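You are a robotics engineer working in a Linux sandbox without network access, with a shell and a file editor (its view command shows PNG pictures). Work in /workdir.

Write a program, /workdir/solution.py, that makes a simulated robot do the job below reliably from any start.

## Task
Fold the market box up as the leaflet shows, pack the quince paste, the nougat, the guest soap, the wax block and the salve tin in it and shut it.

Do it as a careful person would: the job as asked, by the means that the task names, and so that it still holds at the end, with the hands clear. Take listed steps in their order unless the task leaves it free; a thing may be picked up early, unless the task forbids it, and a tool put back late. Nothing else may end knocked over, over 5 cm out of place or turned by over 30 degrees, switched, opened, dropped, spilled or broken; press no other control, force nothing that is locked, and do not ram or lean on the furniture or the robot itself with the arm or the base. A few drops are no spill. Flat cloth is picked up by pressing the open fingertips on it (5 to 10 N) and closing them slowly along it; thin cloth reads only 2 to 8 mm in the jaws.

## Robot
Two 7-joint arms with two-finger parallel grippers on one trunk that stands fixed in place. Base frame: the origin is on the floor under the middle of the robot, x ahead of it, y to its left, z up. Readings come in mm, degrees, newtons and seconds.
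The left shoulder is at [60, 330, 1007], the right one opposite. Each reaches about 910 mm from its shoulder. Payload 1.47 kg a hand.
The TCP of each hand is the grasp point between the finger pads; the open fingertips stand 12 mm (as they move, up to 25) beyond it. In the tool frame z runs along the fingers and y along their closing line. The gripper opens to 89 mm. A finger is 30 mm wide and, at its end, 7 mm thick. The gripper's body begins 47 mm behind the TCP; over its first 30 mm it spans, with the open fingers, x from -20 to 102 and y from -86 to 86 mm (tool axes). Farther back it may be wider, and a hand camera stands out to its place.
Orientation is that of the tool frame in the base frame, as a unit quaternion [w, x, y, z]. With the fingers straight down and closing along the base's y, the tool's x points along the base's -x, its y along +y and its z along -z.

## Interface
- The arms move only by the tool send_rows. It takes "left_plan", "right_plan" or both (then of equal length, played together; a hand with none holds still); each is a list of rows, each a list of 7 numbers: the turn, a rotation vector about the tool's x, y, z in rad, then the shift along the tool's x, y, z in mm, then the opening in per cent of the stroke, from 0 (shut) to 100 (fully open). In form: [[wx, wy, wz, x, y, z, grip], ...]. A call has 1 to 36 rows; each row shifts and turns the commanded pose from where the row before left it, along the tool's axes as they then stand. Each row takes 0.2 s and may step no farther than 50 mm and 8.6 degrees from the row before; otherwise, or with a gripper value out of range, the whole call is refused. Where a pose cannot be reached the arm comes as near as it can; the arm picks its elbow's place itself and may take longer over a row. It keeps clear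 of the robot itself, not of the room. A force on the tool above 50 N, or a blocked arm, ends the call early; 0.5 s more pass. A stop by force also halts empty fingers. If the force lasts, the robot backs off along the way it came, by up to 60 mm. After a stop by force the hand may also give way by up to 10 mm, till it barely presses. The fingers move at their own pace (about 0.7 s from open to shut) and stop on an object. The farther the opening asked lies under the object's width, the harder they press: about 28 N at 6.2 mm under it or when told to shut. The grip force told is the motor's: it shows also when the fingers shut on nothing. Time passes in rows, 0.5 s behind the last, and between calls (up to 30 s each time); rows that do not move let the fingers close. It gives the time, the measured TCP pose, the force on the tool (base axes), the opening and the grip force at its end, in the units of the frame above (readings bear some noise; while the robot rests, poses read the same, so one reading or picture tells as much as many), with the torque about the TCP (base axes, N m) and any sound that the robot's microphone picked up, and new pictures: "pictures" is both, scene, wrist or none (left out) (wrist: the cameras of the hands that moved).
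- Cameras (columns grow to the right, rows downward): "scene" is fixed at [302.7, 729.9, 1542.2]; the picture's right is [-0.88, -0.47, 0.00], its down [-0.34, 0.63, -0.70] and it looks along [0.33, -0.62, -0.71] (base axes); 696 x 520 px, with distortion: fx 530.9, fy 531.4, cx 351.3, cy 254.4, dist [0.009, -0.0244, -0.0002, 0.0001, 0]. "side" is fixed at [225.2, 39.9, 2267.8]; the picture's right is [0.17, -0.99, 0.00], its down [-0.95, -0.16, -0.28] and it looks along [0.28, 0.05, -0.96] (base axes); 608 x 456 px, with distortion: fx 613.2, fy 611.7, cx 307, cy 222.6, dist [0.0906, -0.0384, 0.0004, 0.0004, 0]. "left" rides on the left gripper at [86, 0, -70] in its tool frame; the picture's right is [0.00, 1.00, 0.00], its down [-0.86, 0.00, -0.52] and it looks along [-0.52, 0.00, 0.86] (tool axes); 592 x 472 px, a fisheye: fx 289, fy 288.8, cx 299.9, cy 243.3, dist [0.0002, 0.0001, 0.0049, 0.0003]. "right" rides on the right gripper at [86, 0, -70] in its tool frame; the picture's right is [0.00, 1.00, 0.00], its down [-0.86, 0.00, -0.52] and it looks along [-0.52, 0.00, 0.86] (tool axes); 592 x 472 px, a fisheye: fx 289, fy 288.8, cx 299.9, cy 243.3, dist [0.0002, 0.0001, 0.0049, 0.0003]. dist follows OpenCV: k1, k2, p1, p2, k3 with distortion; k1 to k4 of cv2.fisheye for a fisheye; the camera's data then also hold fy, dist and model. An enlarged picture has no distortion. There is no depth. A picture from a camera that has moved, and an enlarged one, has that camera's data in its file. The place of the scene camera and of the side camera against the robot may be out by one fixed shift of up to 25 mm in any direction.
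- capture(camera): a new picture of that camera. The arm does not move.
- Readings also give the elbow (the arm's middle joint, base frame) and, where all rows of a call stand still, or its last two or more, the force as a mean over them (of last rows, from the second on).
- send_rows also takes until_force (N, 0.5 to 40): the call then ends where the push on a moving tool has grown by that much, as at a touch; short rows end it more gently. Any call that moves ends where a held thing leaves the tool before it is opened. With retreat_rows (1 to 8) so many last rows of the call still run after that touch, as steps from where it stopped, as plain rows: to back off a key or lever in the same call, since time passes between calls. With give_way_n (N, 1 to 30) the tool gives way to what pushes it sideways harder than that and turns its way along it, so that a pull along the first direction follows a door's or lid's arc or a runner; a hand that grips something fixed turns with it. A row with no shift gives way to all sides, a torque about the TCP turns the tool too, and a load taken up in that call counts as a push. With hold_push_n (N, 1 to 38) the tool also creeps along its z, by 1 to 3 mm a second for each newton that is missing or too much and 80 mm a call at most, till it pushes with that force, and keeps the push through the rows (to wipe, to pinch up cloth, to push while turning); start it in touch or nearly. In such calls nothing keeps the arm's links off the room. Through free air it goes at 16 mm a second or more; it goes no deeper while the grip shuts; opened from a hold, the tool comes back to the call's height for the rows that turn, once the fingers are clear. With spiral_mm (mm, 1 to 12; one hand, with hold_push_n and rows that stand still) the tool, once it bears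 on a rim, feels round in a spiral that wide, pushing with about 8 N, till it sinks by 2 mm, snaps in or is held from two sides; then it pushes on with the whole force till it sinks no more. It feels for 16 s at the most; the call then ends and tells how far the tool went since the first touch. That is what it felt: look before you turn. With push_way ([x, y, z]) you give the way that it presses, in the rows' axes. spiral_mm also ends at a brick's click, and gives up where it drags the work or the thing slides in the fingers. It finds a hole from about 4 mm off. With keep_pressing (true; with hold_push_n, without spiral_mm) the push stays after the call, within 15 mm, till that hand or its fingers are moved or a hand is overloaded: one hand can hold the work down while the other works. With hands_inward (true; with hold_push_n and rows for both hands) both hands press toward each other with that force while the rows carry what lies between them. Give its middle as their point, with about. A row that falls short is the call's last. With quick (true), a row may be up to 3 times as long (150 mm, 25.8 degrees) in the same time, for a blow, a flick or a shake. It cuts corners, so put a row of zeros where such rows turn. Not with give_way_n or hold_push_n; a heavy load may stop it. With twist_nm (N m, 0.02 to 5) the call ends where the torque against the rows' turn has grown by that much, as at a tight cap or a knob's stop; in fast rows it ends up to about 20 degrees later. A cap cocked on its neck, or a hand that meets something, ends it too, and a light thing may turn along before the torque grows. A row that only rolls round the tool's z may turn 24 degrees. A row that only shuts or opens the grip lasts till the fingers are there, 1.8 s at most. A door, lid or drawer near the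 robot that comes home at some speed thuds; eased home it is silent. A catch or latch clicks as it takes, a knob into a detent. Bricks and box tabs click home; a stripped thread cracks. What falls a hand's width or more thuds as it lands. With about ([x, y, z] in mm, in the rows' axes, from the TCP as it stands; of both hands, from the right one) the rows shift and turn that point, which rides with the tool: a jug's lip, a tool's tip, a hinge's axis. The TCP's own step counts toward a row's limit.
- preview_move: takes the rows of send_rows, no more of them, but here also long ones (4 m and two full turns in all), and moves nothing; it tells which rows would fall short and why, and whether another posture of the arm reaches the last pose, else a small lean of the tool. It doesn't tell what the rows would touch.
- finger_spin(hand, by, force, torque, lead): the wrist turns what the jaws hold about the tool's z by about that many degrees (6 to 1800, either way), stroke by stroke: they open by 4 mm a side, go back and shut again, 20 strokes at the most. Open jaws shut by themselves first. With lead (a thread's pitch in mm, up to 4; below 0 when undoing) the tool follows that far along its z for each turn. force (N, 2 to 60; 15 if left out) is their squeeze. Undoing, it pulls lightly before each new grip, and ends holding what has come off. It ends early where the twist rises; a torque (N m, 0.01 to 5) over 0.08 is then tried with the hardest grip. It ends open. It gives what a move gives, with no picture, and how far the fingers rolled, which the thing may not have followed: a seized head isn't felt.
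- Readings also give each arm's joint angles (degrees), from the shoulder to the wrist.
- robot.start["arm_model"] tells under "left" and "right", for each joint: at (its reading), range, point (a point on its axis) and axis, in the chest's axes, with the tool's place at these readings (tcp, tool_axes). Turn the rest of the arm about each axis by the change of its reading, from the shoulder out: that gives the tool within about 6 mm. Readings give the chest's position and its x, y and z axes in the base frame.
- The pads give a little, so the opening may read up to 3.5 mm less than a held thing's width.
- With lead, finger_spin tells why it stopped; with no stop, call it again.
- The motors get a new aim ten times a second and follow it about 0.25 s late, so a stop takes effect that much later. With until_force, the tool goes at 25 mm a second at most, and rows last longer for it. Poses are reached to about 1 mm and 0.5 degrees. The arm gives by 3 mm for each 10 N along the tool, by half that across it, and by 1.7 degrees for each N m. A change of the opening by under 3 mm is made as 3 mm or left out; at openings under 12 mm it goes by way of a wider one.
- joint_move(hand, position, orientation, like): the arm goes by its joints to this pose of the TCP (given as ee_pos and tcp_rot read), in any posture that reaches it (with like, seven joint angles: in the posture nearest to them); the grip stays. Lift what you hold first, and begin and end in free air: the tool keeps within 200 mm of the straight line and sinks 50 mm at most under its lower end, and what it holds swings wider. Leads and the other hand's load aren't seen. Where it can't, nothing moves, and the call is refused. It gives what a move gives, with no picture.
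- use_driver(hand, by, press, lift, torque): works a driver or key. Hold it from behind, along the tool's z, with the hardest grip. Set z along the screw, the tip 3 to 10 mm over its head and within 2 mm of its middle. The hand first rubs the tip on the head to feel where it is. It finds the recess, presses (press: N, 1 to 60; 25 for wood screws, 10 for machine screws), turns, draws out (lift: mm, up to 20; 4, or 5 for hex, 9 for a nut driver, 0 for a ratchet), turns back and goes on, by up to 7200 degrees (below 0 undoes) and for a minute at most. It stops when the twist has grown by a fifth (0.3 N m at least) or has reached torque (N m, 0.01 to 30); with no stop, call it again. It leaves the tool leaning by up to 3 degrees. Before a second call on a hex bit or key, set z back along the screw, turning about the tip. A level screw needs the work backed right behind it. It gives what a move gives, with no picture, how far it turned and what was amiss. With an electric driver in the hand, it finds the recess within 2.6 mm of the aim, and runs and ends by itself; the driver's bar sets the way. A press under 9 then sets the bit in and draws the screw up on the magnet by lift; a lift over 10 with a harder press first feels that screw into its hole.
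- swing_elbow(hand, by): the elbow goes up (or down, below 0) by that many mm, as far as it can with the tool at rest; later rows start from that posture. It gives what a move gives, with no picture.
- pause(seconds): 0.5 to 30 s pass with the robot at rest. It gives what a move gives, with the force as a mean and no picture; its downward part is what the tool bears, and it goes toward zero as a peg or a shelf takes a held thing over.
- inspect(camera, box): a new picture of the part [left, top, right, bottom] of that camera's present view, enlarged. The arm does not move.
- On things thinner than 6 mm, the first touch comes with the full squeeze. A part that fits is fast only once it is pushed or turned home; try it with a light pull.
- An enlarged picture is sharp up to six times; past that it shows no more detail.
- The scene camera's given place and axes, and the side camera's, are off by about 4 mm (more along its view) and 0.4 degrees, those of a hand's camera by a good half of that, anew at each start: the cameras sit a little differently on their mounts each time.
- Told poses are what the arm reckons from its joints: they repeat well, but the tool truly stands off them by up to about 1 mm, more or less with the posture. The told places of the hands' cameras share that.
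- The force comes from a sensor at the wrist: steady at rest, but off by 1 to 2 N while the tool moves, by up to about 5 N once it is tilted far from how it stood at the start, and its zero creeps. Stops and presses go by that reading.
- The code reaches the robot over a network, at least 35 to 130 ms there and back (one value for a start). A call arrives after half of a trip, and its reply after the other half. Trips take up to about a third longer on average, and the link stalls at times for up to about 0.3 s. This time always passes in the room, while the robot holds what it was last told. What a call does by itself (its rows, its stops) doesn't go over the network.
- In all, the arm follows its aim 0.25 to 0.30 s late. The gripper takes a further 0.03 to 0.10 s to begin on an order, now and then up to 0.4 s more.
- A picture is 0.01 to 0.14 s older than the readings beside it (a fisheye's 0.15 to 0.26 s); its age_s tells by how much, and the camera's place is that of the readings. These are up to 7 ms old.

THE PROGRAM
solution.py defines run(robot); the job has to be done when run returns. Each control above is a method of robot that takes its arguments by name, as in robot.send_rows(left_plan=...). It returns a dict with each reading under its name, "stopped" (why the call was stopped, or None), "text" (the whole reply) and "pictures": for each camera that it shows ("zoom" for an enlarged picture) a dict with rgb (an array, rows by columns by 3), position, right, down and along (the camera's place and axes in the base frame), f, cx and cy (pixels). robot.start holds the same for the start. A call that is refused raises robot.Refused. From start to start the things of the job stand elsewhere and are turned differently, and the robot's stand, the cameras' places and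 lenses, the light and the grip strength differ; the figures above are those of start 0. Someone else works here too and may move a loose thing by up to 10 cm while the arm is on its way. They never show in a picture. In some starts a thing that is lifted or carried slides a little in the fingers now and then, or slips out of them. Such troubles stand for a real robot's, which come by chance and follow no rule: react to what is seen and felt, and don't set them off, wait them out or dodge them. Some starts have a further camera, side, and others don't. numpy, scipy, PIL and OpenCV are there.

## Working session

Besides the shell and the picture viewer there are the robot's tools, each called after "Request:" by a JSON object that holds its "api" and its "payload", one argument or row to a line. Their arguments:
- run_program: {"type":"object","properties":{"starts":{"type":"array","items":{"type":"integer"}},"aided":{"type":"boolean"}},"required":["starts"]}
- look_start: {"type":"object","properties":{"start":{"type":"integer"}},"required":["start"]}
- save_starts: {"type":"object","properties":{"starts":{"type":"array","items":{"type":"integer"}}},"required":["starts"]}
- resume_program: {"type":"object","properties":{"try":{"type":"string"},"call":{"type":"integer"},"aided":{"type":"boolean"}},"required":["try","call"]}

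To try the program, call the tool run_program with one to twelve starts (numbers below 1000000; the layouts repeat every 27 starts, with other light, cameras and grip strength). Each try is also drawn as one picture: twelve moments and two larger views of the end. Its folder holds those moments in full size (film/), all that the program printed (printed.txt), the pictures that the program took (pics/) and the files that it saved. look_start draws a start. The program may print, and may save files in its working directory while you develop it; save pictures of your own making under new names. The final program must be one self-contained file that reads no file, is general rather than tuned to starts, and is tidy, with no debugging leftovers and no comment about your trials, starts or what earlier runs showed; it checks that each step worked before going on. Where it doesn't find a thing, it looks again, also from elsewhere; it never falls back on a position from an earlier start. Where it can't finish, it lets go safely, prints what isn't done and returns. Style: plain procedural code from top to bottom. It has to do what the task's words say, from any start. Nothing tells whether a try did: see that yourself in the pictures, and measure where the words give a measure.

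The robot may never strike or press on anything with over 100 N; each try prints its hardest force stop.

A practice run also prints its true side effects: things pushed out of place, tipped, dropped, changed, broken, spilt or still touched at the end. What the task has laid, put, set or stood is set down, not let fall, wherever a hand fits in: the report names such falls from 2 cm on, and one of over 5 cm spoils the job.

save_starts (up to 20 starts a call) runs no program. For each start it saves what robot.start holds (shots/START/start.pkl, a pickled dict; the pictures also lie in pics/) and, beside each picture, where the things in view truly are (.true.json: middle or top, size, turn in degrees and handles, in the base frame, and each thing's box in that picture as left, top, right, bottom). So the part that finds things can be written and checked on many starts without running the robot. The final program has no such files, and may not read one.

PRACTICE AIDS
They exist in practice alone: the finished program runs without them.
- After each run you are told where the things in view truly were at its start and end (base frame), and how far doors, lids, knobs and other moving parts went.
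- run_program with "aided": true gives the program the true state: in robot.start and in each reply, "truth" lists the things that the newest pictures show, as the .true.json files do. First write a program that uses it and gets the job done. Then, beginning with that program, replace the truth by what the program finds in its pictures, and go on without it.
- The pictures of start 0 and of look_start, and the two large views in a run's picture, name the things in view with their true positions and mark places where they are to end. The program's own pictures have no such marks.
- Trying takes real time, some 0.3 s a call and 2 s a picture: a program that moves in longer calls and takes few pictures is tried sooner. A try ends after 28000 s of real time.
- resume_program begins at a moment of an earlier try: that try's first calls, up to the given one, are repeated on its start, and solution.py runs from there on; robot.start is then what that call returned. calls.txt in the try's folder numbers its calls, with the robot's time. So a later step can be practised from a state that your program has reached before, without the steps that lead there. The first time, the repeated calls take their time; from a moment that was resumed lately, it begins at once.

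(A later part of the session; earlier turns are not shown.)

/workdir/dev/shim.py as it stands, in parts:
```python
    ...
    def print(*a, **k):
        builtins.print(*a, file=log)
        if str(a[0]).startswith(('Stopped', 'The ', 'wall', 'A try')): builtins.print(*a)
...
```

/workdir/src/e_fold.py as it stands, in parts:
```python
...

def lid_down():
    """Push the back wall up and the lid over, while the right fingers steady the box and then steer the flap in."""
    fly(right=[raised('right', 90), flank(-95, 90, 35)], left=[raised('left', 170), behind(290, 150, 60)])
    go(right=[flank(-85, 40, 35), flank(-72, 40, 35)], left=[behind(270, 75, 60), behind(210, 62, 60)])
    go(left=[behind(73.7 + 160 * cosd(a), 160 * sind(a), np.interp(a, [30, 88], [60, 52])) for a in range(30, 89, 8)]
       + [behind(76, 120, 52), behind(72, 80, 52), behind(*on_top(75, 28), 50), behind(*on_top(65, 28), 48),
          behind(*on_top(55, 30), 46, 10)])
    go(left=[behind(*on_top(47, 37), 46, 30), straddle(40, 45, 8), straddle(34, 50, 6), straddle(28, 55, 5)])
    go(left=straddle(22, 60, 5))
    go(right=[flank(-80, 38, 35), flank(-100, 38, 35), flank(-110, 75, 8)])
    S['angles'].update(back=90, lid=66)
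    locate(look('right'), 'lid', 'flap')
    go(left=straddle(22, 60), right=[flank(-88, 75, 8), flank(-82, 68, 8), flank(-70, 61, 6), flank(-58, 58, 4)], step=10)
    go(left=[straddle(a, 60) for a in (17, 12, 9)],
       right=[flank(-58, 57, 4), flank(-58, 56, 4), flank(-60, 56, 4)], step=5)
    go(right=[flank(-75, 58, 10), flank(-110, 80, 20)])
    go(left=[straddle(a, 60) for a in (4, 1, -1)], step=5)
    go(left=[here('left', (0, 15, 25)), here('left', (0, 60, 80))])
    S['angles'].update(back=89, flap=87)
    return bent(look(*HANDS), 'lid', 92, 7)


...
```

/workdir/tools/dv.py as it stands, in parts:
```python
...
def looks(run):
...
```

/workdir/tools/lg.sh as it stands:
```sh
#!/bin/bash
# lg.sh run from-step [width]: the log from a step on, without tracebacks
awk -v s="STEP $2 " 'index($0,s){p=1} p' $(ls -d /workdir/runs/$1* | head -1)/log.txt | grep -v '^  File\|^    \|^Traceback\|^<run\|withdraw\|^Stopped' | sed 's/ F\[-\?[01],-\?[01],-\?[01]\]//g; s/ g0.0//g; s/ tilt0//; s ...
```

Request:
{"api": "run_program", "payload": {
  "starts": [28,30,33,34,35,38,39,44,52],
  "aided": true
}}

```text
start 28: the program ran to its end; ended at 628 s after 387 calls; force stops 0; side effects: none; picture: runs/054_start28/film.png
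truly, at the start (base frame, mm): market box middle [585.0, 69.0, 741.0], turned -15.0 degrees; quince paste middle [573.0, -157.0, 750.0], turned -180.0 degrees; market box inside top [586.0, 70.0, 742.0], turned -15.0 degrees; nougat middle [709.0, -175.0, 750.0], turned -174.0 degrees; guest soap middle [467.0, -119.0, 750.0], turned -143.0 degrees; wax block middle [618.0, 461.0, 750.0], turned 120.0 degrees; salve tin middle [523.0, 412.0, 750.0], turned -89.0 degrees; market box inner wall middle [546.0, -78.0, 741.0], turned to -0.0 degrees (shut 90.0, open 0.0); market box wall top middle [553.0, -51.0, 741.0], turned to -0.0 degrees (shut 90.0, open 0.0); market box left front ear middle [452.0, 4.0, 741.0], turned to -0.0 degrees (shut 90.0, open 0.0); market box left back ear middle [503.0, 190.0, 741.0], turned to 0.0 degrees (shut 90.0, open 0.0); market box front wall middle [560.0, -24.0, 741.0], turned to -0.0 degrees (shut 90.0, open 0.0); market box left side middle [477.0, 98.0, 741.0], turned to 0.0 degrees (shut 90.0, open 0.0); market box left lid wing middle [537.0, 280.0, 741.0], turned to 0.0 degrees (shut 90.0, open 0.0); market box back wall middle [610.0, 162.0, 741.0], turned to -0.0 degrees (shut 90.0, open 0.0); market box right front ear middle [668.0, -54.0, 741.0], turned to -0.0 degrees (shut 90.0, open 0.0)
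truly, at the end (base frame, mm): market box middle [526.0, -24.0, 741.0], turned 0.0 degrees; quince paste middle [564.0, -52.0, 752.0], turned 0.0 degrees; market box inside top [526.0, -23.0, 742.0], turned 0.0 degrees; nougat middle [485.0, -51.0, 752.0], turned -1.0 degrees; guest soap middle [530.0, 6.0, 752.0], turned -91.0 degrees; wax block middle [473.0, 2.0, 752.0], turned 118.0 degrees; salve tin middle [580.0, 0.0, 752.0], turned -104.0 degrees; market box wall top middle [525.0, -92.0, 792.0], turned to 84.5 degrees (shut 90.0, open 0.0); market box left front ear middle [468.0, -91.0, 766.0], turned to 89.6 degrees (shut 90.0, open 0.0); market box front wall middle [525.0, -95.0, 767.0], turned to 89.5 degrees (shut 90.0, open 0.0); market box lid flap middle [526.0, -85.0, 772.0], turned to 87.9 degrees (shut 90.0, open 0.0); market box inner wall middle [526.0, -89.0, 767.0], turned to 94.7 degrees (shut 90.0, open 0.0); market box right front ear middle [583.0, -92.0, 767.0], turned to 89.6 degrees (shut 90.0, open 0.0); market box left back ear middle [468.0, 44.0, 766.0], turned to 89.5 degrees (shut 90.0, open 0.0); market box back wall middle [526.0, 48.0, 767.0], turned to 87.6 degrees (shut 90.0, open 0.0); market box left lid wing middle [445.0, -21.0, 773.0], turned to 92.5 degrees (shut 90.0, open 0.0)
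truly, parts that move: market box inner wall turns from 90 (shut) to 0 (open) degrees: -0 at the start, -0 to 108.6 on the way, 94.7 at the end; market box wall top turns from 90 (shut) to 0 (open) degrees: -0 at the start, -0.1 to 100.1 on the way, 84.5 at the end; market box left front ear turns from 90 (shut) to 0 (open) degrees: -0 at the start, -4.2 to 168.1 on the way, 89.6 at the end; market box left back ear turns from 90 (shut) to 0 (open) degrees: 0 at the start, -4.2 to 170.9 on the way, 89.5 at the end; market box front wall turns from 90 (shut) to 0 (open) degrees: -0 at the start, -0.7 to 90.9 on the way, 89.5 at the end; market box left side turns from 90 (shut) to 0 (open) degrees: 0 at the start, 0 to 138.3 on the way, 89.9 at the end; market box left lid wing turns from 90 (shut) to 0 (open) degrees: 0 at the start, -0.2 to 172 on the way, 92.5 at the end; market box back wall turns from 90 (shut) to 0 (open) degrees: -0 at the start, -1.6 to 90.5 on the way, 87.6 at the end
The box is folded, packed and shut.
wall 1766 sim 628

start 30: the program ran to its end; ended at 537 s after 347 calls; force stops 0; side effects: none; picture: runs/054_start30/film.png
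truly, at the start (base frame, mm): market box middle [601.0, 20.0, 741.0], turned 21.0 degrees; quince paste middle [695.0, -334.0, 750.0], turned -152.0 degrees; market box inside top [600.0, 22.0, 742.0], turned 21.0 degrees; nougat middle [876.0, -128.0, 750.0], turned 141.0 degrees; guest soap middle [528.0, -212.0, 750.0], turned 110.0 degrees; wax block middle [602.0, 415.0, 750.0], turned 79.0 degrees; salve tin middle [563.0, 552.0, 750.0], turned -7.0 degrees; market box left lid wing middle [437.0, 162.0, 741.0], turned to 0.0 degrees (shut 90.0, open 0.0); market box lid flap middle [502.0, 277.0, 741.0], turned to 0.0 degrees (shut 90.0, open 0.0); market box lid middle [533.0, 196.0, 741.0], turned to -0.0 degrees (shut 90.0, open 0.0); market box left back ear middle [462.0, 70.0, 741.0], turned to 0.0 degrees (shut 90.0, open 0.0); market box back wall middle [566.0, 110.0, 741.0], turned to -0.0 degrees (shut 90.0, open 0.0); market box left front ear middle [531.0, -110.0, 741.0], turned to -0.0 degrees (shut 90.0, open 0.0); market box right lid wing middle [627.0, 235.0, 741.0], turned to 0.0 degrees (shut 90.0, open 0.0); market box left side middle [496.0, -19.0, 741.0], turned to 0.0 degrees (shut 90.0, open 0.0); market box right back ear middle [670.0, 149.0, 741.0], turned to 0.0 degrees (shut 90.0, open 0.0)
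truly, at the end (base frame, mm): market box middle [582.0, -31.0, 741.0], turned -1.0 degrees; quince paste middle [624.0, -60.0, 752.0], turned -1.0 degrees; market box inside top [582.0, -29.0, 742.0], turned -1.0 degrees; nougat middle [544.0, -62.0, 752.0], turned -180.0 degrees; guest soap middle [583.0, 2.0, 752.0], turned -92.0 degrees; wax block middle [530.0, -2.0, 752.0], turned 58.0 degrees; salve tin middle [635.0, -6.0, 752.0], turned -42.0 degrees; market box left front ear middle [525.0, -98.0, 766.0], turned to 89.6 degrees (shut 90.0, open 0.0); market box wall top middle [582.0, -99.0, 792.0], turned to 84.4 degrees (shut 90.0, open 0.0); market box front wall middle [582.0, -101.0, 767.0], turned to 89.5 degrees (shut 90.0, open 0.0); market box inner wall middle [582.0, -95.0, 767.0], turned to 94.7 degrees (shut 90.0, open 0.0); market box lid flap middle [582.0, -92.0, 770.0], turned to 89.2 degrees (shut 90.0, open 0.0); market box right front ear middle [639.0, -99.0, 767.0], turned to 89.6 degrees (shut 90.0, open 0.0); market box left back ear middle [524.0, 38.0, 766.0], turned to 89.6 degrees (shut 90.0, open 0.0); market box left lid wing middle [501.0, -28.0, 772.0], turned to 93.2 degrees (shut 90.0, open 0.0); market box left side middle [496.0, -30.0, 767.0], turned to 90.2 degrees (shut 90.0, open 0.0)
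truly, parts that move: market box left lid wing turns from 90 (shut) to 0 (open) degrees: 0 at the start, -0.1 to 172 on the way, 93.2 at the end; market box lid flap turns from 90 (shut) to 0 (open) degrees: 0 at the start, 0 to 109.9 on the way, 89.2 at the end; market box lid turns from 90 (shut) to 0 (open) degrees: -0 at the start, -0.7 to 90.9 on the way, 90.9 at the end; market box left back ear turns from 90 (shut) to 0 (open) degrees: 0 at the start, -3.2 to 168.5 on the way, 89.6 at the end; market box back wall turns from 90 (shut) to 0 (open) degrees: -0 at the start, -1.8 to 90.5 on the way, 89.2 at the end; market box left front ear turns from 90 (shut) to 0 (open) degrees: -0 at the start, -7.3 to 167.4 on the way, 89.6 at the end; market box right lid wing turns from 90 (shut) to 0 (open) degrees: 0 at the start, 0 to 172 on the way, 92.5 at the end; market box left side turns from 90 (shut) to 0 (open) degrees: 0 at the start, -5 to 137.5 on the way, 90.2 at the end
The box is folded, packed and shut.
wall 1496 sim 537

start 33: the program ran to its end; ended at 492 s after 306 calls; force stops 0; side effects: none; picture: runs/054_start33/film.png
truly, at the start (base frame, mm): market box middle [656.0, 75.0, 741.0], turned 27.0 degrees; quince paste middle [580.0, -202.0, 750.0], turned -120.0 degrees; market box inside top [656.0, 76.0, 742.0], turned 27.0 degrees; nougat middle [747.0, -216.0, 750.0], turned -113.0 degrees; guest soap middle [660.0, -256.0, 750.0], turned -81.0 degrees; wax block middle [583.0, 445.0, 750.0], turned -109.0 degrees; salve tin middle [841.0, 452.0, 750.0], turned -138.0 degrees; market box lid flap middle [531.0, 319.0, 741.0], turned to 0.0 degrees (shut 90.0, open 0.0); market box left lid wing middle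 [479.0, 199.0, 741.0], turned to 0.0 degrees (shut 90.0, open 0.0); market box lid middle [571.0, 242.0, 741.0], turned to 0.0 degrees (shut 90.0, open 0.0); market box right lid wing middle [660.0, 291.0, 741.0], turned to 0.0 degrees (shut 90.0, open 0.0); market box back wall middle [613.0, 160.0, 741.0], turned to -0.0 degrees (shut 90.0, open 0.0); market box left back ear middle [514.0, 109.0, 741.0], turned to 0.0 degrees (shut 90.0, open 0.0); market box right back ear middle [712.0, 211.0, 741.0], turned to 0.0 degrees (shut 90.0, open 0.0); market box left front ear middle [601.0, -62.0, 741.0], turned to -0.0 degrees (shut 90.0, open 0.0); market box left side middle [557.0, 24.0, 741.0], turned to -0.0 degrees (shut 90.0, open 0.0)
truly, at the end (base frame, mm): market box middle [545.0, 48.0, 741.0], turned -90.0 degrees; quince paste middle [518.0, 10.0, 752.0], turned -90.0 degrees; market box inside top [546.0, 48.0, 742.0], turned -90.0 degrees; nougat middle [514.0, 85.0, 752.0], turned -86.0 degrees; guest soap middle [660.0, -256.0, 750.0], turned -81.0 degrees; wax block middle [570.0, 102.0, 752.0], turned 150.0 degrees; salve tin middle [841.0, 452.0, 750.0], turned -138.0 degrees; market box left side middle [545.0, 134.0, 767.0], turned to 90.1 degrees (shut 90.0, open 0.0); market box left front ear middle [477.0, 105.0, 766.0], turned to 89.6 degrees (shut 90.0, open 0.0); market box wall top middle [477.0, 48.0, 792.0], turned to 83.7 degrees (shut 90.0, open 0.0); market box left back ear middle [613.0, 107.0, 766.0], turned to 87.9 degrees (shut 90.0, open 0.0); market box front wall middle [474.0, 48.0, 767.0], turned to 89.5 degrees (shut 90.0, open 0.0); market box inner wall middle [480.0, 48.0, 768.0], turned to 95.5 degrees (shut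 90.0, open 0.0); market box left lid wing middle [710.0, 130.0, 818.0], turned to 92.6 degrees (shut 90.0, open 0.0); market box right side middle [545.0, -39.0, 767.0], turned to 88.9 degrees (shut 90.0, open 0.0); market box right front ear middle [477.0, -10.0, 767.0], turned to 89.6 degrees (shut 90.0, open 0.0)
truly, parts that move: market box lid flap turns from 90 (shut) to 0 (open) degrees: 0 at the start, 0 to 93.9 on the way, 44.9 at the end; market box left lid wing turns from 90 (shut) to 0 (open) degrees: 0 at the start, -0.1 to 172 on the way, 92.6 at the end; market box lid turns from 90 (shut) to 0 (open) degrees: 0 at the start, -0.8 to 3.8 on the way, -0.7 at the end; market box right lid wing turns from 90 (shut) to 0 (open) degrees: 0 at the start, 0 to 172 on the way, 93 at the end; market box back wall turns from 90 (shut) to 0 (open) degrees: -0 at the start, -1.8 to 90.5 on the way, 30.6 at the end; market box left back ear turns from 90 (shut) to 0 (open) degrees: 0 at the start, -3.4 to 171.2 on the way, 87.9 at the end; market box right back ear turns from 90 (shut) to 0 (open) degrees: 0 at the start, -4.9 to 169.3 on the way, 88.3 at the end; market box left front ear turns from 90 (shut) to 0 (open) degrees: -0 at the start, -3.4 to 172 on the way, 89.6 at the end
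Stopped: the table is not in view. Not done: packing the goods, shutting the box.
wall 1393 sim 492

start 34: the program ran to its end; ended at 544 s after 341 calls; force stops 0; side effects: none; picture: runs/054_start34/film.png
truly, at the start (base frame, mm): market box middle [547.0, -26.0, 741.0], turned 3.0 degrees; quince paste middle [521.0, -247.0, 750.0], turned 78.0 degrees; market box inside top [547.0, -24.0, 742.0], turned 3.0 degrees; nougat middle [488.0, -377.0, 750.0], turned 101.0 degrees; guest soap middle [788.0, -285.0, 750.0], turned 64.0 degrees; wax block middle [562.0, 324.0, 750.0], turned 92.0 degrees; salve tin middle [573.0, 409.0, 750.0], turned -58.0 degrees; market box left front ear middle [440.0, -128.0, 741.0], turned to -0.0 degrees (shut 90.0, open 0.0); market box inner wall middle [554.0, -177.0, 741.0], turned to -0.0 degrees (shut 90.0, open 0.0); market box wall top middle [553.0, -150.0, 741.0], turned to -0.0 degrees (shut 90.0, open 0.0); market box front wall middle [551.0, -122.0, 741.0], turned to -0.0 degrees (shut 90.0, open 0.0); market box left side middle [435.0, -31.0, 741.0], turned to 0.0 degrees (shut 90.0, open 0.0); market box left lid wing middle [436.0, 160.0, 741.0], turned to 0.0 degrees (shut 90.0, open 0.0); market box left back ear middle [431.0, 64.0, 741.0], turned to 0.0 degrees (shut 90.0, open 0.0); market box lid middle [538.0, 162.0, 741.0], turned to 0.0 degrees (shut 90.0, open 0.0); market box lid flap middle [533.0, 249.0, 741.0], turned to 0.0 degrees (shut 90.0, open 0.0)
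truly, at the end (base frame, mm): market box middle [530.0, -26.0, 741.0], turned -1.0 degrees; quince paste middle [568.0, -55.0, 752.0], turned 179.0 degrees; market box inside top [530.0, -24.0, 742.0], turned -1.0 degrees; nougat middle [491.0, -55.0, 752.0], turned 1.0 degrees; guest soap middle [532.0, 4.0, 752.0], turned -92.0 degrees; wax block middle [480.0, 3.0, 752.0], turned 117.0 degrees; salve tin middle [582.0, -2.0, 752.0], turned -76.0 degrees; market box wall top middle [529.0, -94.0, 792.0], turned to 84.2 degrees (shut 90.0, open 0.0); market box left front ear middle [472.0, -93.0, 766.0], turned to 89.6 degrees (shut 90.0, open 0.0); market box front wall middle [529.0, -97.0, 767.0], turned to 89.5 degrees (shut 90.0, open 0.0); market box lid flap middle [529.0, -87.0, 772.0], turned to 89.0 degrees (shut 90.0, open 0.0); market box inner wall middle [529.0, -91.0, 767.0], turned to 95.0 degrees (shut 90.0, open 0.0); market box right front ear middle [586.0, -95.0, 767.0], turned to 89.6 degrees (shut 90.0, open 0.0); market box left back ear middle [472.0, 43.0, 766.0], turned to 89.5 degrees (shut 90.0, open 0.0); market box back wall middle [531.0, 45.0, 767.0], turned to 88.6 degrees (shut 90.0, open 0.0); market box left lid wing middle [449.0, -22.0, 773.0], turned to 92.5 degrees (shut 90.0, open 0.0)
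truly, parts that move: market box left front ear turns from 90 (shut) to 0 (open) degrees: -0 at the start, -5.1 to 171 on the way, 89.6 at the end; market box inner wall turns from 90 (shut) to 0 (open) degrees: -0 at the start, -0 to 108.4 on the way, 95 at the end; market box wall top turns from 90 (shut) to 0 (open) degrees: -0 at the start, -0 to 99.8 on the way, 84.2 at the end; market box front wall turns from 90 (shut) to 0 (open) degrees: -0 at the start, -0.6 to 90.9 on the way, 89.5 at the end; market box left side turns from 90 (shut) to 0 (open) degrees: 0 at the start, -0.7 to 138.8 on the way, 89.9 at the end; market box left lid wing turns from 90 (shut) to 0 (open) degrees: 0 at the start, -0.1 to 172 on the way, 92.5 at the end; market box left back ear turns from 90 (shut) to 0 (open) degrees: 0 at the start, -5.1 to 170.1 on the way, 89.5 at the end; market box lid turns from 90 (shut) to 0 (open) degrees: 0 at the start, -0.7 to 90.9 on the way, 90.9 at the end
The box is folded, packed and shut.
wall 1568 sim 544

start 35: the program ran to its end; ended at 617 s after 401 calls; force stops 0; side effects: none; picture: runs/054_start35/film.png
truly, at the start (base frame, mm): market box middle [675.0, 152.0, 741.0], turned 41.0 degrees; quince paste middle [539.0, -154.0, 750.0], turned -1.0 degrees; market box inside top [674.0, 153.0, 742.0], turned 41.0 degrees; nougat middle [671.0, -293.0, 750.0], turned -161.0 degrees; guest soap middle [830.0, -161.0, 750.0], turned 70.0 degrees; wax block middle [555.0, 451.0, 750.0], turned -24.0 degrees; salve tin middle [670.0, 522.0, 750.0], turned 84.0 degrees; market box left lid wing middle [472.0, 228.0, 741.0], turned to 0.0 degrees (shut 90.0, open 0.0); market box lid middle [551.0,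 293.0, 741.0], turned to -0.0 degrees (shut 90.0, open 0.0); market box lid flap middle [493.0, 358.0, 741.0], turned to 0.0 degrees (shut 90.0, open 0.0); market box left back ear middle [528.0, 150.0, 741.0], turned to 0.0 degrees (shut 90.0, open 0.0); market box back wall middle [611.0, 224.0, 741.0], turned to -0.0 degrees (shut 90.0, open 0.0); market box right lid wing middle [625.0, 363.0, 741.0], turned to 0.0 degrees (shut 90.0, open 0.0); market box left side middle [591.0, 79.0, 741.0], turned to -0.0 degrees (shut 90.0, open 0.0); market box right back ear middle [695.0, 298.0, 741.0], turned to 0.0 degrees (shut 90.0, open 0.0); market box left front ear middle [655.0, 6.0, 741.0], turned to -0.0 degrees (shut 90.0, open 0.0)
truly, at the end (base frame, mm): market box middle [586.0, -43.0, 741.0], turned -1.0 degrees; quince paste middle [623.0, -74.0, 752.0], turned 180.0 degrees; market box inside top [586.0, -41.0, 742.0], turned -1.0 degrees; nougat middle [547.0, -72.0, 752.0], turned -2.0 degrees; guest soap middle [588.0, -9.0, 752.0], turned -91.0 degrees; wax block middle [531.0, -11.0, 752.0], turned -62.0 degrees; salve tin middle [638.0, -16.0, 752.0], turned 74.0 degrees; market box left front ear middle [527.0, -109.0, 766.0], turned to 89.6 degrees (shut 90.0, open 0.0); market box left lid wing middle [507.0, 46.0, 849.0], turned to 92.4 degrees (shut 90.0, open 0.0); market box wall top middle [584.0, -111.0, 792.0], turned to 83.8 degrees (shut 90.0, open 0.0); market box lid flap middle [588.0, 47.0, 921.0], turned to 64.2 degrees (shut 90.0, open 0.0); market box lid middle [588.0, 63.0, 846.0], turned to 39.5 degrees (shut 90.0, open 0.0); market box front wall middle [584.0, -114.0, 767.0], turned to 89.5 degrees (shut 90.0, open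 0.0); market box inner wall middle [584.0, -108.0, 768.0], turned to 95.3 degrees (shut 90.0, open 0.0); market box right front ear middle [642.0, -112.0, 767.0], turned to 89.6 degrees (shut 90.0, open 0.0); market box left side middle [500.0, -41.0, 767.0], turned to 89.8 degrees (shut 90.0, open 0.0)
truly, parts that move: market box left lid wing turns from 90 (shut) to 0 (open) degrees: 0 at the start, -0.1 to 172 on the way, 92.4 at the end; market box lid turns from 90 (shut) to 0 (open) degrees: -0 at the start, -0.8 to 75.9 on the way, 39.5 at the end; market box lid flap turns from 90 (shut) to 0 (open) degrees: 0 at the start, 0 to 118.2 on the way, 64.2 at the end; market box left back ear turns from 90 (shut) to 0 (open) degrees: 0 at the start, -4.5 to 170.6 on the way, 88.1 at the end; market box back wall turns from 90 (shut) to 0 (open) degrees: -0 at the start, -1.8 to 90.5 on the way, 48.7 at the end; market box right lid wing turns from 90 (shut) to 0 (open) degrees: 0 at the start, 0 to 172 on the way, 92.3 at the end; market box left side turns from 90 (shut) to 0 (open) degrees: -0 at the start, -0.1 to 138.5 on the way, 89.8 at the end; market box right back ear turns from 90 (shut) to 0 (open) degrees: 0 at the start, -5.3 to 168.8 on the way, 87.8 at the end
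A try was broken off: right hand out of reach, approached as far as the arm can: row 9 (row 9: the arm is stretched; short by 27.0 mm and 13.0 degrees).
A try was broken off: right hand out of reach, approached as far as the arm can: row 2 (row 2: the arm is stretched; short by 21.0 mm and 8.0 degrees).
Stopped: the lid does not stay shut. Not done: shutting the box.
wall 1825 sim 616

start 38: the program ran to its end; ended at 527 s after 340 calls; force stops 0; side effects: none; picture: runs/054_start38/film.png
truly, at the start (base frame, mm): market box middle [490.0, -111.0, 741.0], turned 12.0 degrees; quince paste middle [719.0, -424.0, 750.0], turned -180.0 degrees; market box inside top [490.0, -109.0, 742.0], turned 12.0 degrees; nougat middle [677.0, -297.0, 750.0], turned 27.0 degrees; guest soap middle [630.0, -427.0, 750.0], turned -119.0 degrees; wax block middle [499.0, 371.0, 750.0], turned -34.0 degrees; salve tin middle [502.0, 265.0, 750.0], turned -16.0 degrees; market box lid flap middle [433.0, 158.0, 741.0], turned to 0.0 degrees (shut 90.0, open 0.0); market box lid middle [451.0, 73.0, 741.0], turned to -0.0 degrees (shut 90.0, open 0.0); market box right lid wing middle [550.0, 97.0, 741.0], turned to 0.0 degrees (shut 90.0, open 0.0); market box left lid wing middle [351.0, 55.0, 741.0], turned to 0.0 degrees (shut 90.0, open 0.0); market box back wall middle [470.0, -17.0, 741.0], turned to -0.0 degrees (shut 90.0, open 0.0); market box right back ear middle [579.0, 6.0, 741.0], turned to 0.0 degrees (shut 90.0, open 0.0); market box left back ear middle [361.0, -41.0, 741.0], turned to 0.0 degrees (shut 90.0, open 0.0); market box left front ear middle [401.0, -229.0, 741.0], turned to -0.0 degrees (shut 90.0, open 0.0); market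 box right side middle [599.0, -88.0, 741.0], turned to -0.0 degrees (shut 90.0, open 0.0)
truly, at the end (base frame, mm): market box middle [476.0, -31.0, 741.0], turned 1.0 degrees; quince paste middle [516.0, -57.0, 752.0], turned 1.0 degrees; market box inside top [476.0, -29.0, 742.0], turned 1.0 degrees; nougat middle [438.0, -63.0, 752.0], turned -177.0 degrees; guest soap middle [475.0, -1.0, 752.0], turned 90.0 degrees; wax block middle [423.0, -5.0, 752.0], turned -60.0 degrees; salve tin middle [530.0, -5.0, 752.0], turned -113.0 degrees; market box wall top middle [477.0, -99.0, 792.0], turned to 84.4 degrees (shut 90.0, open 0.0); market box left front ear middle [420.0, -99.0, 766.0], turned to 89.6 degrees (shut 90.0, open 0.0); market box front wall middle [477.0, -102.0, 767.0], turned to 89.5 degrees (shut 90.0, open 0.0); market box inner wall middle [477.0, -95.0, 767.0], turned to 94.7 degrees (shut 90.0, open 0.0); market box lid flap middle [477.0, -92.0, 770.0], turned to 89.3 degrees (shut 90.0, open 0.0); market box right front ear middle [534.0, -98.0, 767.0], turned to 89.6 degrees (shut 90.0, open 0.0); market box lid middle [476.0, -26.0, 791.0], turned to 90.8 degrees (shut 90.0, open 0.0); market box back wall middle [475.0, 40.0, 767.0], turned to 89.5 degrees (shut 90.0, open 0.0); market box left back ear middle [417.0, 37.0, 766.0], turned to 89.6 degrees (shut 90.0, open 0.0)
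truly, parts that move: market box lid flap turns from 90 (shut) to 0 (open) degrees: 0 at the start, 0 to 108.2 on the way, 89.3 at the end; market box lid turns from 90 (shut) to 0 (open) degrees: -0 at the start, -0.7 to 90.8 on the way, 90.8 at the end; market box right lid wing turns from 90 (shut) to 0 (open) degrees: 0 at the start, 0 to 171.9 on the way, 92 at the end; market box left lid wing turns from 90 (shut) to 0 (open) degrees: 0 at the start, -0.2 to 172 on the way, 92.4 at the end; market box back wall turns from 90 (shut) to 0 (open) degrees: -0 at the start, -1.7 to 90.5 on the way, 89.5 at the end; market box right back ear turns from 90 (shut) to 0 (open) degrees: 0 at the start, -3.8 to 170.2 on the way, 89.6 at the end; market box left back ear turns from 90 (shut) to 0 (open) degrees: 0 at the start, -5.9 to 170.2 on the way, 89.6 at the end; market box left front ear turns from 90 (shut) to 0 (open) degrees: -0 at the start, -5.9 to 168 on the way, 89.6 at the end
The box is folded, packed and shut.
wall 1601 sim 528

start 39: the program ran to its end; ended at 439 s after 277 calls; force stops 0; side effects: none; picture: runs/054_start39/film.png
truly, at the start (base frame, mm): market box middle [652.0, 74.0, 741.0], turned 31.0 degrees; quince paste middle [563.0, -210.0, 750.0], turned 101.0 degrees; market box inside top [652.0, 75.0, 742.0], turned 31.0 degrees; nougat middle [693.0, -190.0, 750.0], turned 17.0 degrees; guest soap middle [697.0, -341.0, 750.0], turned 135.0 degrees; wax block middle [899.0, 391.0, 750.0], turned 7.0 degrees; salve tin middle [586.0, 478.0, 750.0], turned 147.0 degrees; market box left front ear middle [607.0, -67.0, 741.0], turned to -0.0 degrees (shut 90.0, open 0.0); market box left side middle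 [557.0, 16.0, 741.0], turned to 0.0 degrees (shut 90.0, open 0.0); market box left back ear middle [508.0, 98.0, 741.0], turned to 0.0 degrees (shut 90.0, open 0.0); market box left lid wing middle [467.0, 185.0, 741.0], turned to 0.0 degrees (shut 90.0, open 0.0); market box front wall middle [702.0, -8.0, 741.0], turned to -0.0 degrees (shut 90.0, open 0.0); market box wall top middle [717.0, -33.0, 741.0], turned to -0.0 degrees (shut 90.0, open 0.0); market box inner wall middle [731.0, -56.0, 741.0], turned to -0.0 degrees (shut 90.0, open 0.0); market box back wall middle [603.0, 156.0, 741.0], turned to -0.0 degrees (shut 90.0, open 0.0); market box lid middle [556.0, 234.0, 741.0], turned to -0.0 degrees (shut 90.0, open 0.0)
truly, at the end (base frame, mm): market box middle [593.0, 9.0, 741.0], turned -90.0 degrees; quince paste middle [565.0, -30.0, 752.0], turned -90.0 degrees; market box inside top [594.0, 9.0, 742.0], turned -90.0 degrees; nougat middle [565.0, 49.0, 752.0], turned 90.0 degrees; guest soap middle [697.0, -341.0, 750.0], turned 135.0 degrees; wax block middle [899.0, 391.0, 750.0], turned 7.0 degrees; salve tin middle [586.0, 478.0, 750.0], turned 147.0 degrees; market box left front ear middle [525.0, 66.0, 766.0], turned to 89.6 degrees (shut 90.0, open 0.0); market box left side middle [593.0, 95.0, 767.0], turned to 90.1 degrees (shut 90.0, open 0.0); market box right side middle [593.0, -77.0, 767.0], turned to 88.9 degrees (shut 90.0, open 0.0); market box right front ear middle [525.0, -48.0, 767.0], turned to 89.6 degrees (shut 90.0, open 0.0); market box wall top middle [525.0, 9.0, 792.0], turned to 83.5 degrees (shut 90.0, open 0.0); market box front wall middle [522.0, 9.0, 767.0], turned to 89.5 degrees (shut 90.0, open 0.0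); market box inner wall middle [528.0, 9.0, 768.0], turned to 95.7 degrees (shut 90.0, open 0.0); market box left back ear middle [662.0, 68.0, 766.0], turned to 86.7 degrees (shut 90.0, open 0.0)
truly, parts that move: market box left front ear turns from 90 (shut) to 0 (open) degrees: -0 at the start, -3.6 to 168.8 on the way, 89.6 at the end; market box left side turns from 90 (shut) to 0 (open) degrees: 0 at the start, -3.8 to 137.9 on the way, 90.1 at the end; market box left back ear turns from 90 (shut) to 0 (open) degrees: 0 at the start, -3.6 to 169.6 on the way, 86.7 at the end; market box left lid wing turns from 90 (shut) to 0 (open) degrees: 0 at the start, -0.1 to 172 on the way, 92.5 at the end; market box front wall turns from 90 (shut) to 0 (open) degrees: -0 at the start, -0.8 to 90.8 on the way, 89.5 at the end; market box wall top turns from 90 (shut) to 0 (open) degrees: -0 at the start, -0.1 to 99.5 on the way, 83.5 at the end; market box inner wall turns from 90 (shut) to 0 (open) degrees: -0 at the start, -0 to 108.9 on the way, 95.7 at the end; market box back wall turns from 90 (shut) to 0 (open) degrees: -0 at the start, -1.7 to 90.5 on the way, 30.6 at the end
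Stopped: the table is not in view. Not done: packing the goods, shutting the box.
wall 1351 sim 439

start 44: the program ran to its end; ended at 645 s after 391 calls; force stops 0; side effects: none; picture: runs/054_start44/film.png
truly, at the start (base frame, mm): market box middle [629.0, 45.0, 741.0], turned -3.0 degrees; quince paste middle [658.0, -265.0, 750.0], turned -93.0 degrees; market box inside top [629.0, 47.0, 742.0], turned -3.0 degrees; nougat middle [710.0, -386.0, 750.0], turned -15.0 degrees; guest soap middle [869.0, -343.0, 750.0], turned 30.0 degrees; wax block middle [700.0, 416.0, 750.0], turned 117.0 degrees; salve tin middle [849.0, 282.0, 750.0], turned 55.0 degrees; market box left back ear middle [523.0, 147.0, 741.0], turned to 0.0 degrees (shut 90.0, open 0.0); market box left lid wing middle [539.0, 242.0, 741.0], turned to 0.0 degrees (shut 90.0, open 0.0); market box left side middle [518.0, 52.0, 741.0], turned to -0.0 degrees (shut 90.0, open 0.0); market box lid middle [640.0, 232.0, 741.0], turned to 0.0 degrees (shut 90.0, open 0.0); market box back wall middle [635.0, 141.0, 741.0], turned to -0.0 degrees (shut 90.0, open 0.0); market box lid flap middle [645.0, 320.0, 741.0], turned to 0.0 degrees (shut 90.0, open 0.0); market box left front ear middle [512.0, -45.0, 741.0], turned to -0.0 degrees (shut 90.0, open 0.0)
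truly, at the end (base frame, mm): market box middle [624.0, -44.0, 741.0], turned 0.0 degrees; quince paste middle [663.0, -67.0, 752.0], turned 0.0 degrees; market box inside top [624.0, -42.0, 742.0], turned 0.0 degrees; nougat middle [585.0, -68.0, 752.0], turned -178.0 degrees; guest soap middle [626.0, -8.0, 752.0], turned -89.0 degrees; wax block middle [569.0, -15.0, 752.0], turned 119.0 degrees; salve tin middle [676.0, -15.0, 752.0], turned 61.0 degrees; market box lid flap middle [624.0, 75.0, 922.0], turned to 59.8 degrees (shut 90.0, open 0.0); market box left lid wing middle [543.0, 57.0, 851.0], turned to 93.3 degrees (shut 90.0, open 0.0); market box left front ear middle [568.0, -112.0, 766.0], turned to 89.6 degrees (shut 90.0, open 0.0); market box wall top middle [625.0, -112.0, 792.0], turned to 84.2 degrees (shut 90.0, open 0.0); market box lid middle [624.0, 76.0, 843.0], turned to 29.3 degrees (shut 90.0, open 0.0); market box front wall middle [625.0, -114.0, 767.0], turned to 89.5 degrees (shut 90.0, open 0.0); market box inner wall middle [625.0, -108.0, 767.0], turned to 95.0 degrees (shut 90.0, open 0.0); market box left side middle [538.0, -44.0, 767.0], turned to 90.0 degrees (shut 90.0, open 0.0); market box right front ear middle [682.0, -111.0, 767.0], turned to 89.6 degrees (shut 90.0, open 0.0)
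truly, parts that move: market box left back ear turns from 90 (shut) to 0 (open) degrees: 0 at the start, -4 to 170.1 on the way, 87.5 at the end; market box left lid wing turns from 90 (shut) to 0 (open) degrees: 0 at the start, -0.1 to 172 on the way, 93.3 at the end; market box left side turns from 90 (shut) to 0 (open) degrees: -0 at the start, -0.7 to 138.1 on the way, 90 at the end; market box lid turns from 90 (shut) to 0 (open) degrees: 0 at the start, -0.7 to 63.1 on the way, 29.3 at the end; market box back wall turns from 90 (shut) to 0 (open) degrees: -0 at the start, -1.8 to 90.5 on the way, 47.7 at the end; market box lid flap turns from 90 (shut) to 0 (open) degrees: 0 at the start, 0 to 111.2 on the way, 59.8 at the end; market box left front ear turns from 90 (shut) to 0 (open) degrees: -0 at the start, -6.1 to 171.1 on the way, 89.6 at the end; market box inner wall turns from 90 (shut) to 0 (open) degrees: -0 at the start, -0.2 to 107.5 on the way, 95 at the end
A try was broken off: right hand out of reach, approached as far as the arm can: row 8 (row 8: the arm is stretched; short by 10.0 mm and 5.0 degrees).
A try was broken off: right hand out of reach, approached as far as the arm can: row 2 (row 2: the arm is stretched; short by 14.0 mm and 6.0 degrees).
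Stopped: the lid does not stay shut. Not done: shutting the box.
wall 1880 sim 645

start 52: the program ran to its end; ended at 529 s after 344 calls; force stops 0; side effects: none; picture: runs/054_start52/film.png
truly, at the start (base frame, mm): market box middle [588.0, 154.0, 741.0], turned -158.0 degrees; quince paste middle [433.0, -95.0, 750.0], turned -101.0 degrees; market box inside top [588.0, 153.0, 742.0], turned -158.0 degrees; nougat middle [447.0, -215.0, 750.0], turned -50.0 degrees; guest soap middle [691.0, -235.0, 750.0], turned 102.0 degrees; wax block middle [737.0, 335.0, 750.0], turned -62.0 degrees; salve tin middle [519.0, 494.0, 750.0], turned 31.0 degrees; market box inner wall middle [531.0, 295.0, 741.0], turned to -0.0 degrees (shut 90.0, open 0.0); market box wall top middle [541.0, 269.0, 741.0], turned to -0.0 degrees (shut 90.0, open 0.0); market box front wall middle [552.0, 243.0, 741.0], turned to -0.0 degrees (shut 90.0, open 0.0); market box right lid wing middle [566.0, -60.0, 741.0], turned to 0.0 degrees (shut 90.0, open 0.0); market box right back ear middle [521.0, 24.0, 741.0], turned to 0.0 degrees (shut 90.0, open 0.0); market box right front ear middle [448.0, 202.0, 741.0], turned to -0.0 degrees (shut 90.0, open 0.0); market box left front ear middle [655.0, 286.0, 741.0], turned to -0.0 degrees (shut 90.0, open 0.0); market box right side middle [484.0, 113.0, 741.0], turned to -0.0 degrees (shut 90.0, open 0.0); market box lid middle [658.0, -19.0, 741.0], turned to 0.0 degrees (shut 90.0, open 0.0)
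truly, at the end (base frame, mm): market box middle [482.0, -30.0, 741.0], turned -1.0 degrees; quince paste middle [521.0, -60.0, 752.0], turned -3.0 degrees; market box inside top [482.0, -28.0, 742.0], turned -1.0 degrees; nougat middle [441.0, -61.0, 752.0], turned 180.0 degrees; guest soap middle [484.0, 0.0, 752.0], turned -92.0 degrees; wax block middle [435.0, -3.0, 752.0], turned -62.0 degrees; salve tin middle [535.0, -7.0, 752.0], turned 13.0 degrees; market box wall top middle [481.0, -98.0, 792.0], turned to 84.4 degrees (shut 90.0, open 0.0); market box left front ear middle [424.0, -97.0, 766.0], turned to 89.6 degrees (shut 90.0, open 0.0); market box front wall middle [481.0, -101.0, 767.0], turned to 89.5 degrees (shut 90.0, open 0.0); market box lid flap middle [481.0, -92.0, 771.0], turned to 90.1 degrees (shut 90.0, open 0.0); market box inner wall middle [481.0, -95.0, 767.0], turned to 94.7 degrees (shut 90.0, open 0.0); market box right front ear middle [538.0, -99.0, 767.0], turned to 89.6 degrees (shut 90.0, open 0.0); market box left back ear middle [425.0, 39.0, 766.0], turned to 89.6 degrees (shut 90.0, open 0.0); market box lid middle [482.0, -25.0, 792.0], turned to 90.0 degrees (shut 90.0, open 0.0); market box back wall middle [484.0, 41.0, 767.0], turned to 89.7 degrees (shut 90.0, open 0.0)
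truly, parts that move: market box inner wall turns from 90 (shut) to 0 (open) degrees: -0 at the start, -0 to 108.5 on the way, 94.7 at the end; market box wall top turns from 90 (shut) to 0 (open) degrees: -0 at the start, -0 to 100 on the way, 84.4 at the end; market box front wall turns from 90 (shut) to 0 (open) degrees: -0 at the start, -0.8 to 90.9 on the way, 89.5 at the end; market box right lid wing turns from 90 (shut) to 0 (open) degrees: 0 at the start, -0.1 to 171.9 on the way, 92.1 at the end; market box right back ear turns from 90 (shut) to 0 (open) degrees: 0 at the start, -6.8 to 168.7 on the way, 89.6 at the end; market box right front ear turns from 90 (shut) to 0 (open) degrees: -0 at the start, -6.8 to 170.1 on the way, 89.6 at the end; market box left front ear turns from 90 (shut) to 0 (open) degrees: -0 at the start, -5.1 to 170.2 on the way, 89.6 at the end; market box right side turns from 90 (shut) to 0 (open) degrees: -0 at the start, -0 to 139.8 on the way, 88.9 at the end
The box is folded, packed and shut.
wall 1538 sim 528
```

```bash
cd /workdir; for r in 054_start35 054_start44 054_start30; do echo "--- $r"; tools/lg.sh $r 10 210 | sed 's/#\([0-9]*\) [0-9]*s/#\1/; s/lid_down/ld/' | grep -v 'carry_box [LR]\|pinch_wall\|let_go\|unwind' | head -$([ $r = 054_start30 ] && echo 18 || echo 34); done
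```

```text
--- 054_start35
==== STEP 10 shut_box after call 364  wall 1660
#375 ld L[1,290,147] R[0,-107,81] g40.0 
#376 ld L[0,212,59] R[0,-85,31] g40.0 
#377 ld L[1,63,73] F[-1,4,2] g9.9 
#378 ld L[0,50,52] F[-1,3,1] g70.4 
#379 ld L[-1,48,50] F[-2,3,1] g77.3 
#380 ld R[0,-124,73] g40.0 
   fit @ld L59 0.66 [584.5, -25.7, -1.4] z740.1 moved [5.2, -6.4, -0.9] err(4.5,5.3,-1.4) lid=60/65
#383 ld L[0,46,54] F[-3,4,5] g72.0 R[0,-74,56] F[0,-2,-2] g40.0 
#384 ld L[2,41,50] F[-1,0,10] g69.7 R[-1,-75,55] F[-1,-3,-2] g40.0 
#385 ld R[0,-125,76] g40.0 
#386 ld L[1,40,45] F[1,-1,9] g67.2 
#387 ld L[-1,103,117] g63.9 
   fit @bent L60 0.45 [586.8, -30.1, -1.6] z740.1 moved [2.4, -4.5, -0.1] err(0.6,12.9,-0.6) lid=44/92 flap=64/87
   fit @bent L60 0.46 [588.0, -34.0, -0.6] z740.1 moved [3.5, -8.4, 0.9] err(1.8,9.0,0.4) lid=44/92 flap=64/87
   scan L60 lid 46 true 43.9
#393 from_above L[-54,90,214] g63.9 R[78,35,232] g40.0 right hand out of reach, approached as far as the arm can: row 9 (row 9: the arm is stretched; short by 27.0 mm and 13.0 degrees)
A try was broken off: right hand out of reach, approached as far as the arm can: row 9 (row 9: the arm is stretched; short by 27.0 mm and 13.0 degrees).
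#396 from_above L[-61,89,228] g63.9 R[70,37,244] g40.0 right hand out of reach, approached as far as the arm can: row 2 (row 2: the arm is stretched; short by 21.0 mm and 8.0 degrees)
A try was broken off: right hand out of reach, approached as far as the arm can: row 2 (row 2: the arm is stretched; short by 21.0 mm and 8.0 degrees).
wall 1825 sim 616
--- 054_start44
==== STEP 10 shut_box after call 353  wall 1722
#364 ld L[-1,291,147] R[0,-107,81] g39.9 
#365 ld L[1,212,59] R[0,-84,31] g39.9 
#366 ld L[0,64,72] F[-1,4,2] g9.9 
#367 ld L[0,50,53] F[0,3,1] g71.1 
#368 ld L[0,48,50] F[0,3,1] g77.7 
#369 ld R[0,-123,73] g39.9 
   fit @ld L60 0.63 [624.7, -23.7, 0.3] z740.4 moved [0.9, -3.5, 0.3] err(1.9,10.3,-0.7) lid=53/65
#372 ld L[0,45,55] F[-3,4,6] g73.2 R[-1,-74,56] F[0,-2,0] g40.5 
#373 ld L[2,43,45] F[0,2,5] g70.5 R[0,-76,56] F[-1,-2,0] g39.9 
#374 ld R[0,-123,75] g39.9 
#375 ld L[0,41,40] F[0,0,5] g66.3 
#376 ld L[-1,102,116] g62.7 
   fit @bent L61 0.33 [623.5, -20.0, 0.2] z740.4 moved [-1.2, 3.7, -0.1] err(-0.5,24.0,0.2) lid=34/92 flap=60/87
   fit @bent L61 0.56 [623.6, -42.4, 0.1] z740.4 moved [-1.1, -18.7, -0.2] err(-0.4,1.6,0.1) lid=34/92 flap=60/87
   scan L61 lid 32 true 34.3
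#382 from_above L[-47,92,208] g63.3 R[64,4,219] g39.9 right hand out of reach, approached as far as the arm can: row 8 (row 8: the arm is stretched; short by 10.0 mm and 5.0 degrees)
A try was broken off: right hand out of reach, approached as far as the arm can: row 8 (row 8: the arm is stretched; short by 10.0 mm and 5.0 degrees).
#385 from_above L[-54,90,222] g63.3 R[55,7,232] g39.9 right hand out of reach, approached as far as the arm can: row 2 (row 2: the arm is stretched; short by 14.0 mm and 6.0 degrees)
A try was broken off: right hand out of reach, approached as far as the arm can: row 2 (row 2: the arm is stretched; short by 14.0 mm and 6.0 degrees).
wall 1880 sim 645
--- 054_start30
==== STEP 10 shut_box after call 317  wall 1372
#328 ld L[-1,291,147] F[3,1,0] R[0,-108,81] g40.0 
#329 ld L[1,212,59] F[3,0,0] R[0,-85,31] g40.0 
#330 ld L[0,62,74] F[2,3,2] g10.0 
#331 ld L[-1,51,52] F[2,2,1] g72.9 
#332 ld L[0,48,50] F[1,2,2] g77.0 
#333 ld R[0,-124,73] g40.0 
   fit @ld L49 0.67 [582.8, -24.3, -0.6] z740.3 moved [2.0, -4.6, -0.2] err(2.8,4.7,-0.6) 
#336 ld L[0,45,53] F[0,3,5] g72.2 R[0,-73,56] F[1,-2,-2] g40.0 
#337 ld L[1,42,47] F[-1,2,9] g68.1 R[0,-75,54] F[0,-2,-3] g40.0 
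#338 ld R[0,-124,76] g40.0 
#339 ld L[0,43,39] F[1,0,2] g63.6 
#340 ld L[0,103,119] g63.3 
   fit @bent L50 0.84 [584.4, -30.4, -1.1] z740.3 moved [1.6, -6.1, -0.5] err(2.3,0.6,-0.1) 
   scan L50 lid 90 true 90.5
The box is folded, packed and shut.
wall 1496 sim 537
```

```bash
cd /workdir && for r in 051_start0 052_start2 052_start4 052_start5 052_start13 052_start20 054_start28 054_start30 054_start34 054_start38 054_start52 054_start35 054_start44; do echo "$r $(grep '@lid_down\|@bent' runs/$r/log.txt | tail -n 3 | grep -A1 '@lid_down' | sed 's/.*L[0-9]* \(0...\) .*moved/\1/; s/tilt0//' | tr '\n' '|')"; done; python3 tools/v.py 054_start44 cols 3 60.0 61.0 61.1 2>&1 | tail -3; cat tools/v.py
```

```text
051_start0 0.70 [1.4, -0.7, -0.4] err(2.6,-0.5,-0.5)  |0.82 [-0.4, -3.5, 0.1] err(2.1,-1.0,-0.4)  |
052_start2 0.72 [1.9, -4.4, -0.1] err(0.7,-0.1,0.0)  |0.80 [1.4, -1.7, 0.4] err(1.1,0.2,0.4)  |
052_start4 0.81 [1.5, -1.9, 0.0] err(0.1,-0.3,0.1)  |0.90 [0.9, -2.1, 0.0] err(0.0,-0.4,0.2)  |
052_start5 0.84 [4.2, -2.0, -0.3] err(1.4,1.1,-0.0)  |0.86 [2.5, -1.2, -0.4] err(2.0,0.9,-0.4)  |
052_start13 0.61 [2.6, -3.6, -1.5] err(3.5,1.1,-1.8)  |0.87 [-0.6, -2.0, 0.4] err(0.9,0.1,-0.4)  |
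052_start20 0.46 [2.8, -5.6, -0.2] err(2.7,8.6,-0.6)  lid=59/66|0.87 [2.4, -13.7, -0.1] err(2.2,0.5,-0.5)  lid=59/64|0.84 [2.6, -10.0, -0.1] err(1.9,-1.5,0.4)  |
054_start28 0.77 [1.3, -3.9, 0.3] err(1.6,0.9,0.8)  |0.83 [-0.2, -0.5, -0.0] err(0.5,1.4,-0.3)  rw=97/92|
054_start30 0.67 [2.0, -4.6, -0.2] err(2.8,4.7,-0.6)  |0.84 [1.6, -6.1, -0.5] err(2.3,0.6,-0.1)  |
054_start34 0.78 [5.6, -1.9, -1.1] err(5.0,4.1,-1.2)  |0.85 [-1.2, -5.5, 0.1] err(-0.1,-0.5,-0.0)  |
054_start38 0.68 [1.3, -5.7, 1.4] err(0.8,3.4,1.1)  |0.68 [-0.0, -6.6, -0.7] err(-0.2,-0.2,-0.7)  |
054_start52 0.80 [2.8, -6.8, -0.2] err(1.1,0.2,-0.1)  |0.76 [1.0, -3.4, -0.2] err(0.1,-0.2,-0.3)  |
054_start35 0.66 [5.2, -6.4, -0.9] err(4.5,5.3,-1.4)  lid=60/65|0.45 [2.4, -4.5, -0.1] err(0.6,12.9,-0.6)  lid=44/92 flap=64/87|
054_start44 0.63 [0.9, -3.5, 0.3] err(1.9,10.3,-0.7)  lid=53/65|0.33 [-1.2, 3.7, -0.1] err(-0.5,24.0,0.2)  lid=34/92 flap=60/87|
    sheet(ims,int(sys.argv[2]))
              ~~~^^^^^^^^^^^^^
ValueError: invalid literal for int() with base 10: 'cols'
exec(open('/workdir/tools/dv.py').read())
run=sys.argv[1]; LK=looks(run); ims=[]
for a in sys.argv[3:]:
    i,_,j=a.partition('.'); V,T=load(LK[int(i)])
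    v=V[int(j or 0)]; im=draw(v,k=1) if not run.endswith('!') else v['rgb'][:,:,::-1].copy()
    im=im[:430,20:580].copy(); cv2.putText(im,'L'+a+' '+v['hand'],(4,16),0,.5,(0,255,255),1); ims.append(im)
sheet(ims,int(sys.argv[2]))
```

View /workdir/view/a.png

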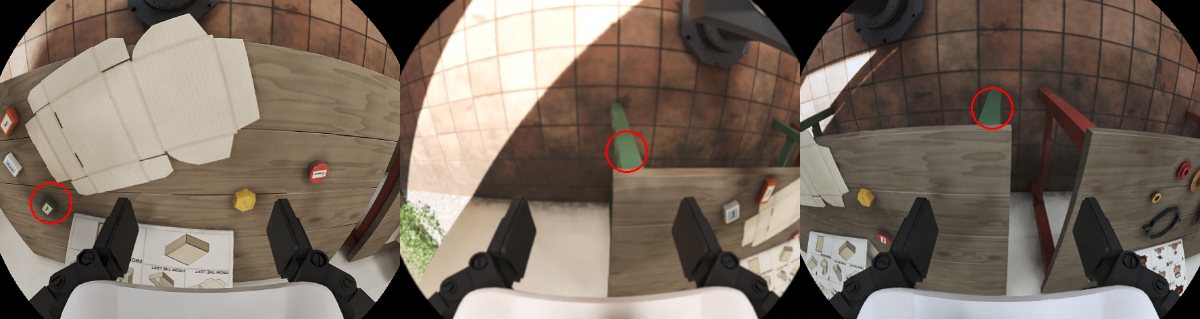

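```bash
cd /workdir && python3 tools/v.py 054_start44 2 60.0 61.1 && python3 - <<'E'
exec(open('/workdir/tools/dv.py').read())
import re
ims=[cv2.imread('view/a.png')]
row=[]
for run,i in(('054_start44',60),('054_start28',-2)):
    LK=looks(run); f=LK[i]['files'][0]; n=int(re.search(r'(\d+)_right',f).group(1))
    g=sorted(glob.glob('runs/%s/pics/%03d_scene.png'%(run,n+1))+glob.glob('runs/%s/pics/%03d_scene.png'%(run,n))); print(f,g)
    im=cv2.imread(g[0]); row.append(cv2.resize(im[80:400,150:567],(560,430)))
cv2.imwrite('view/a.png',np.vstack([ims[0],np.hstack(row)]))
E
```

```text
/workdir/runs/054_start44/pics/407_right.png ['runs/054_start44/pics/408_scene.png']
/workdir/runs/054_start28/pics/411_right.png ['runs/054_start28/pics/412_scene.png']
```

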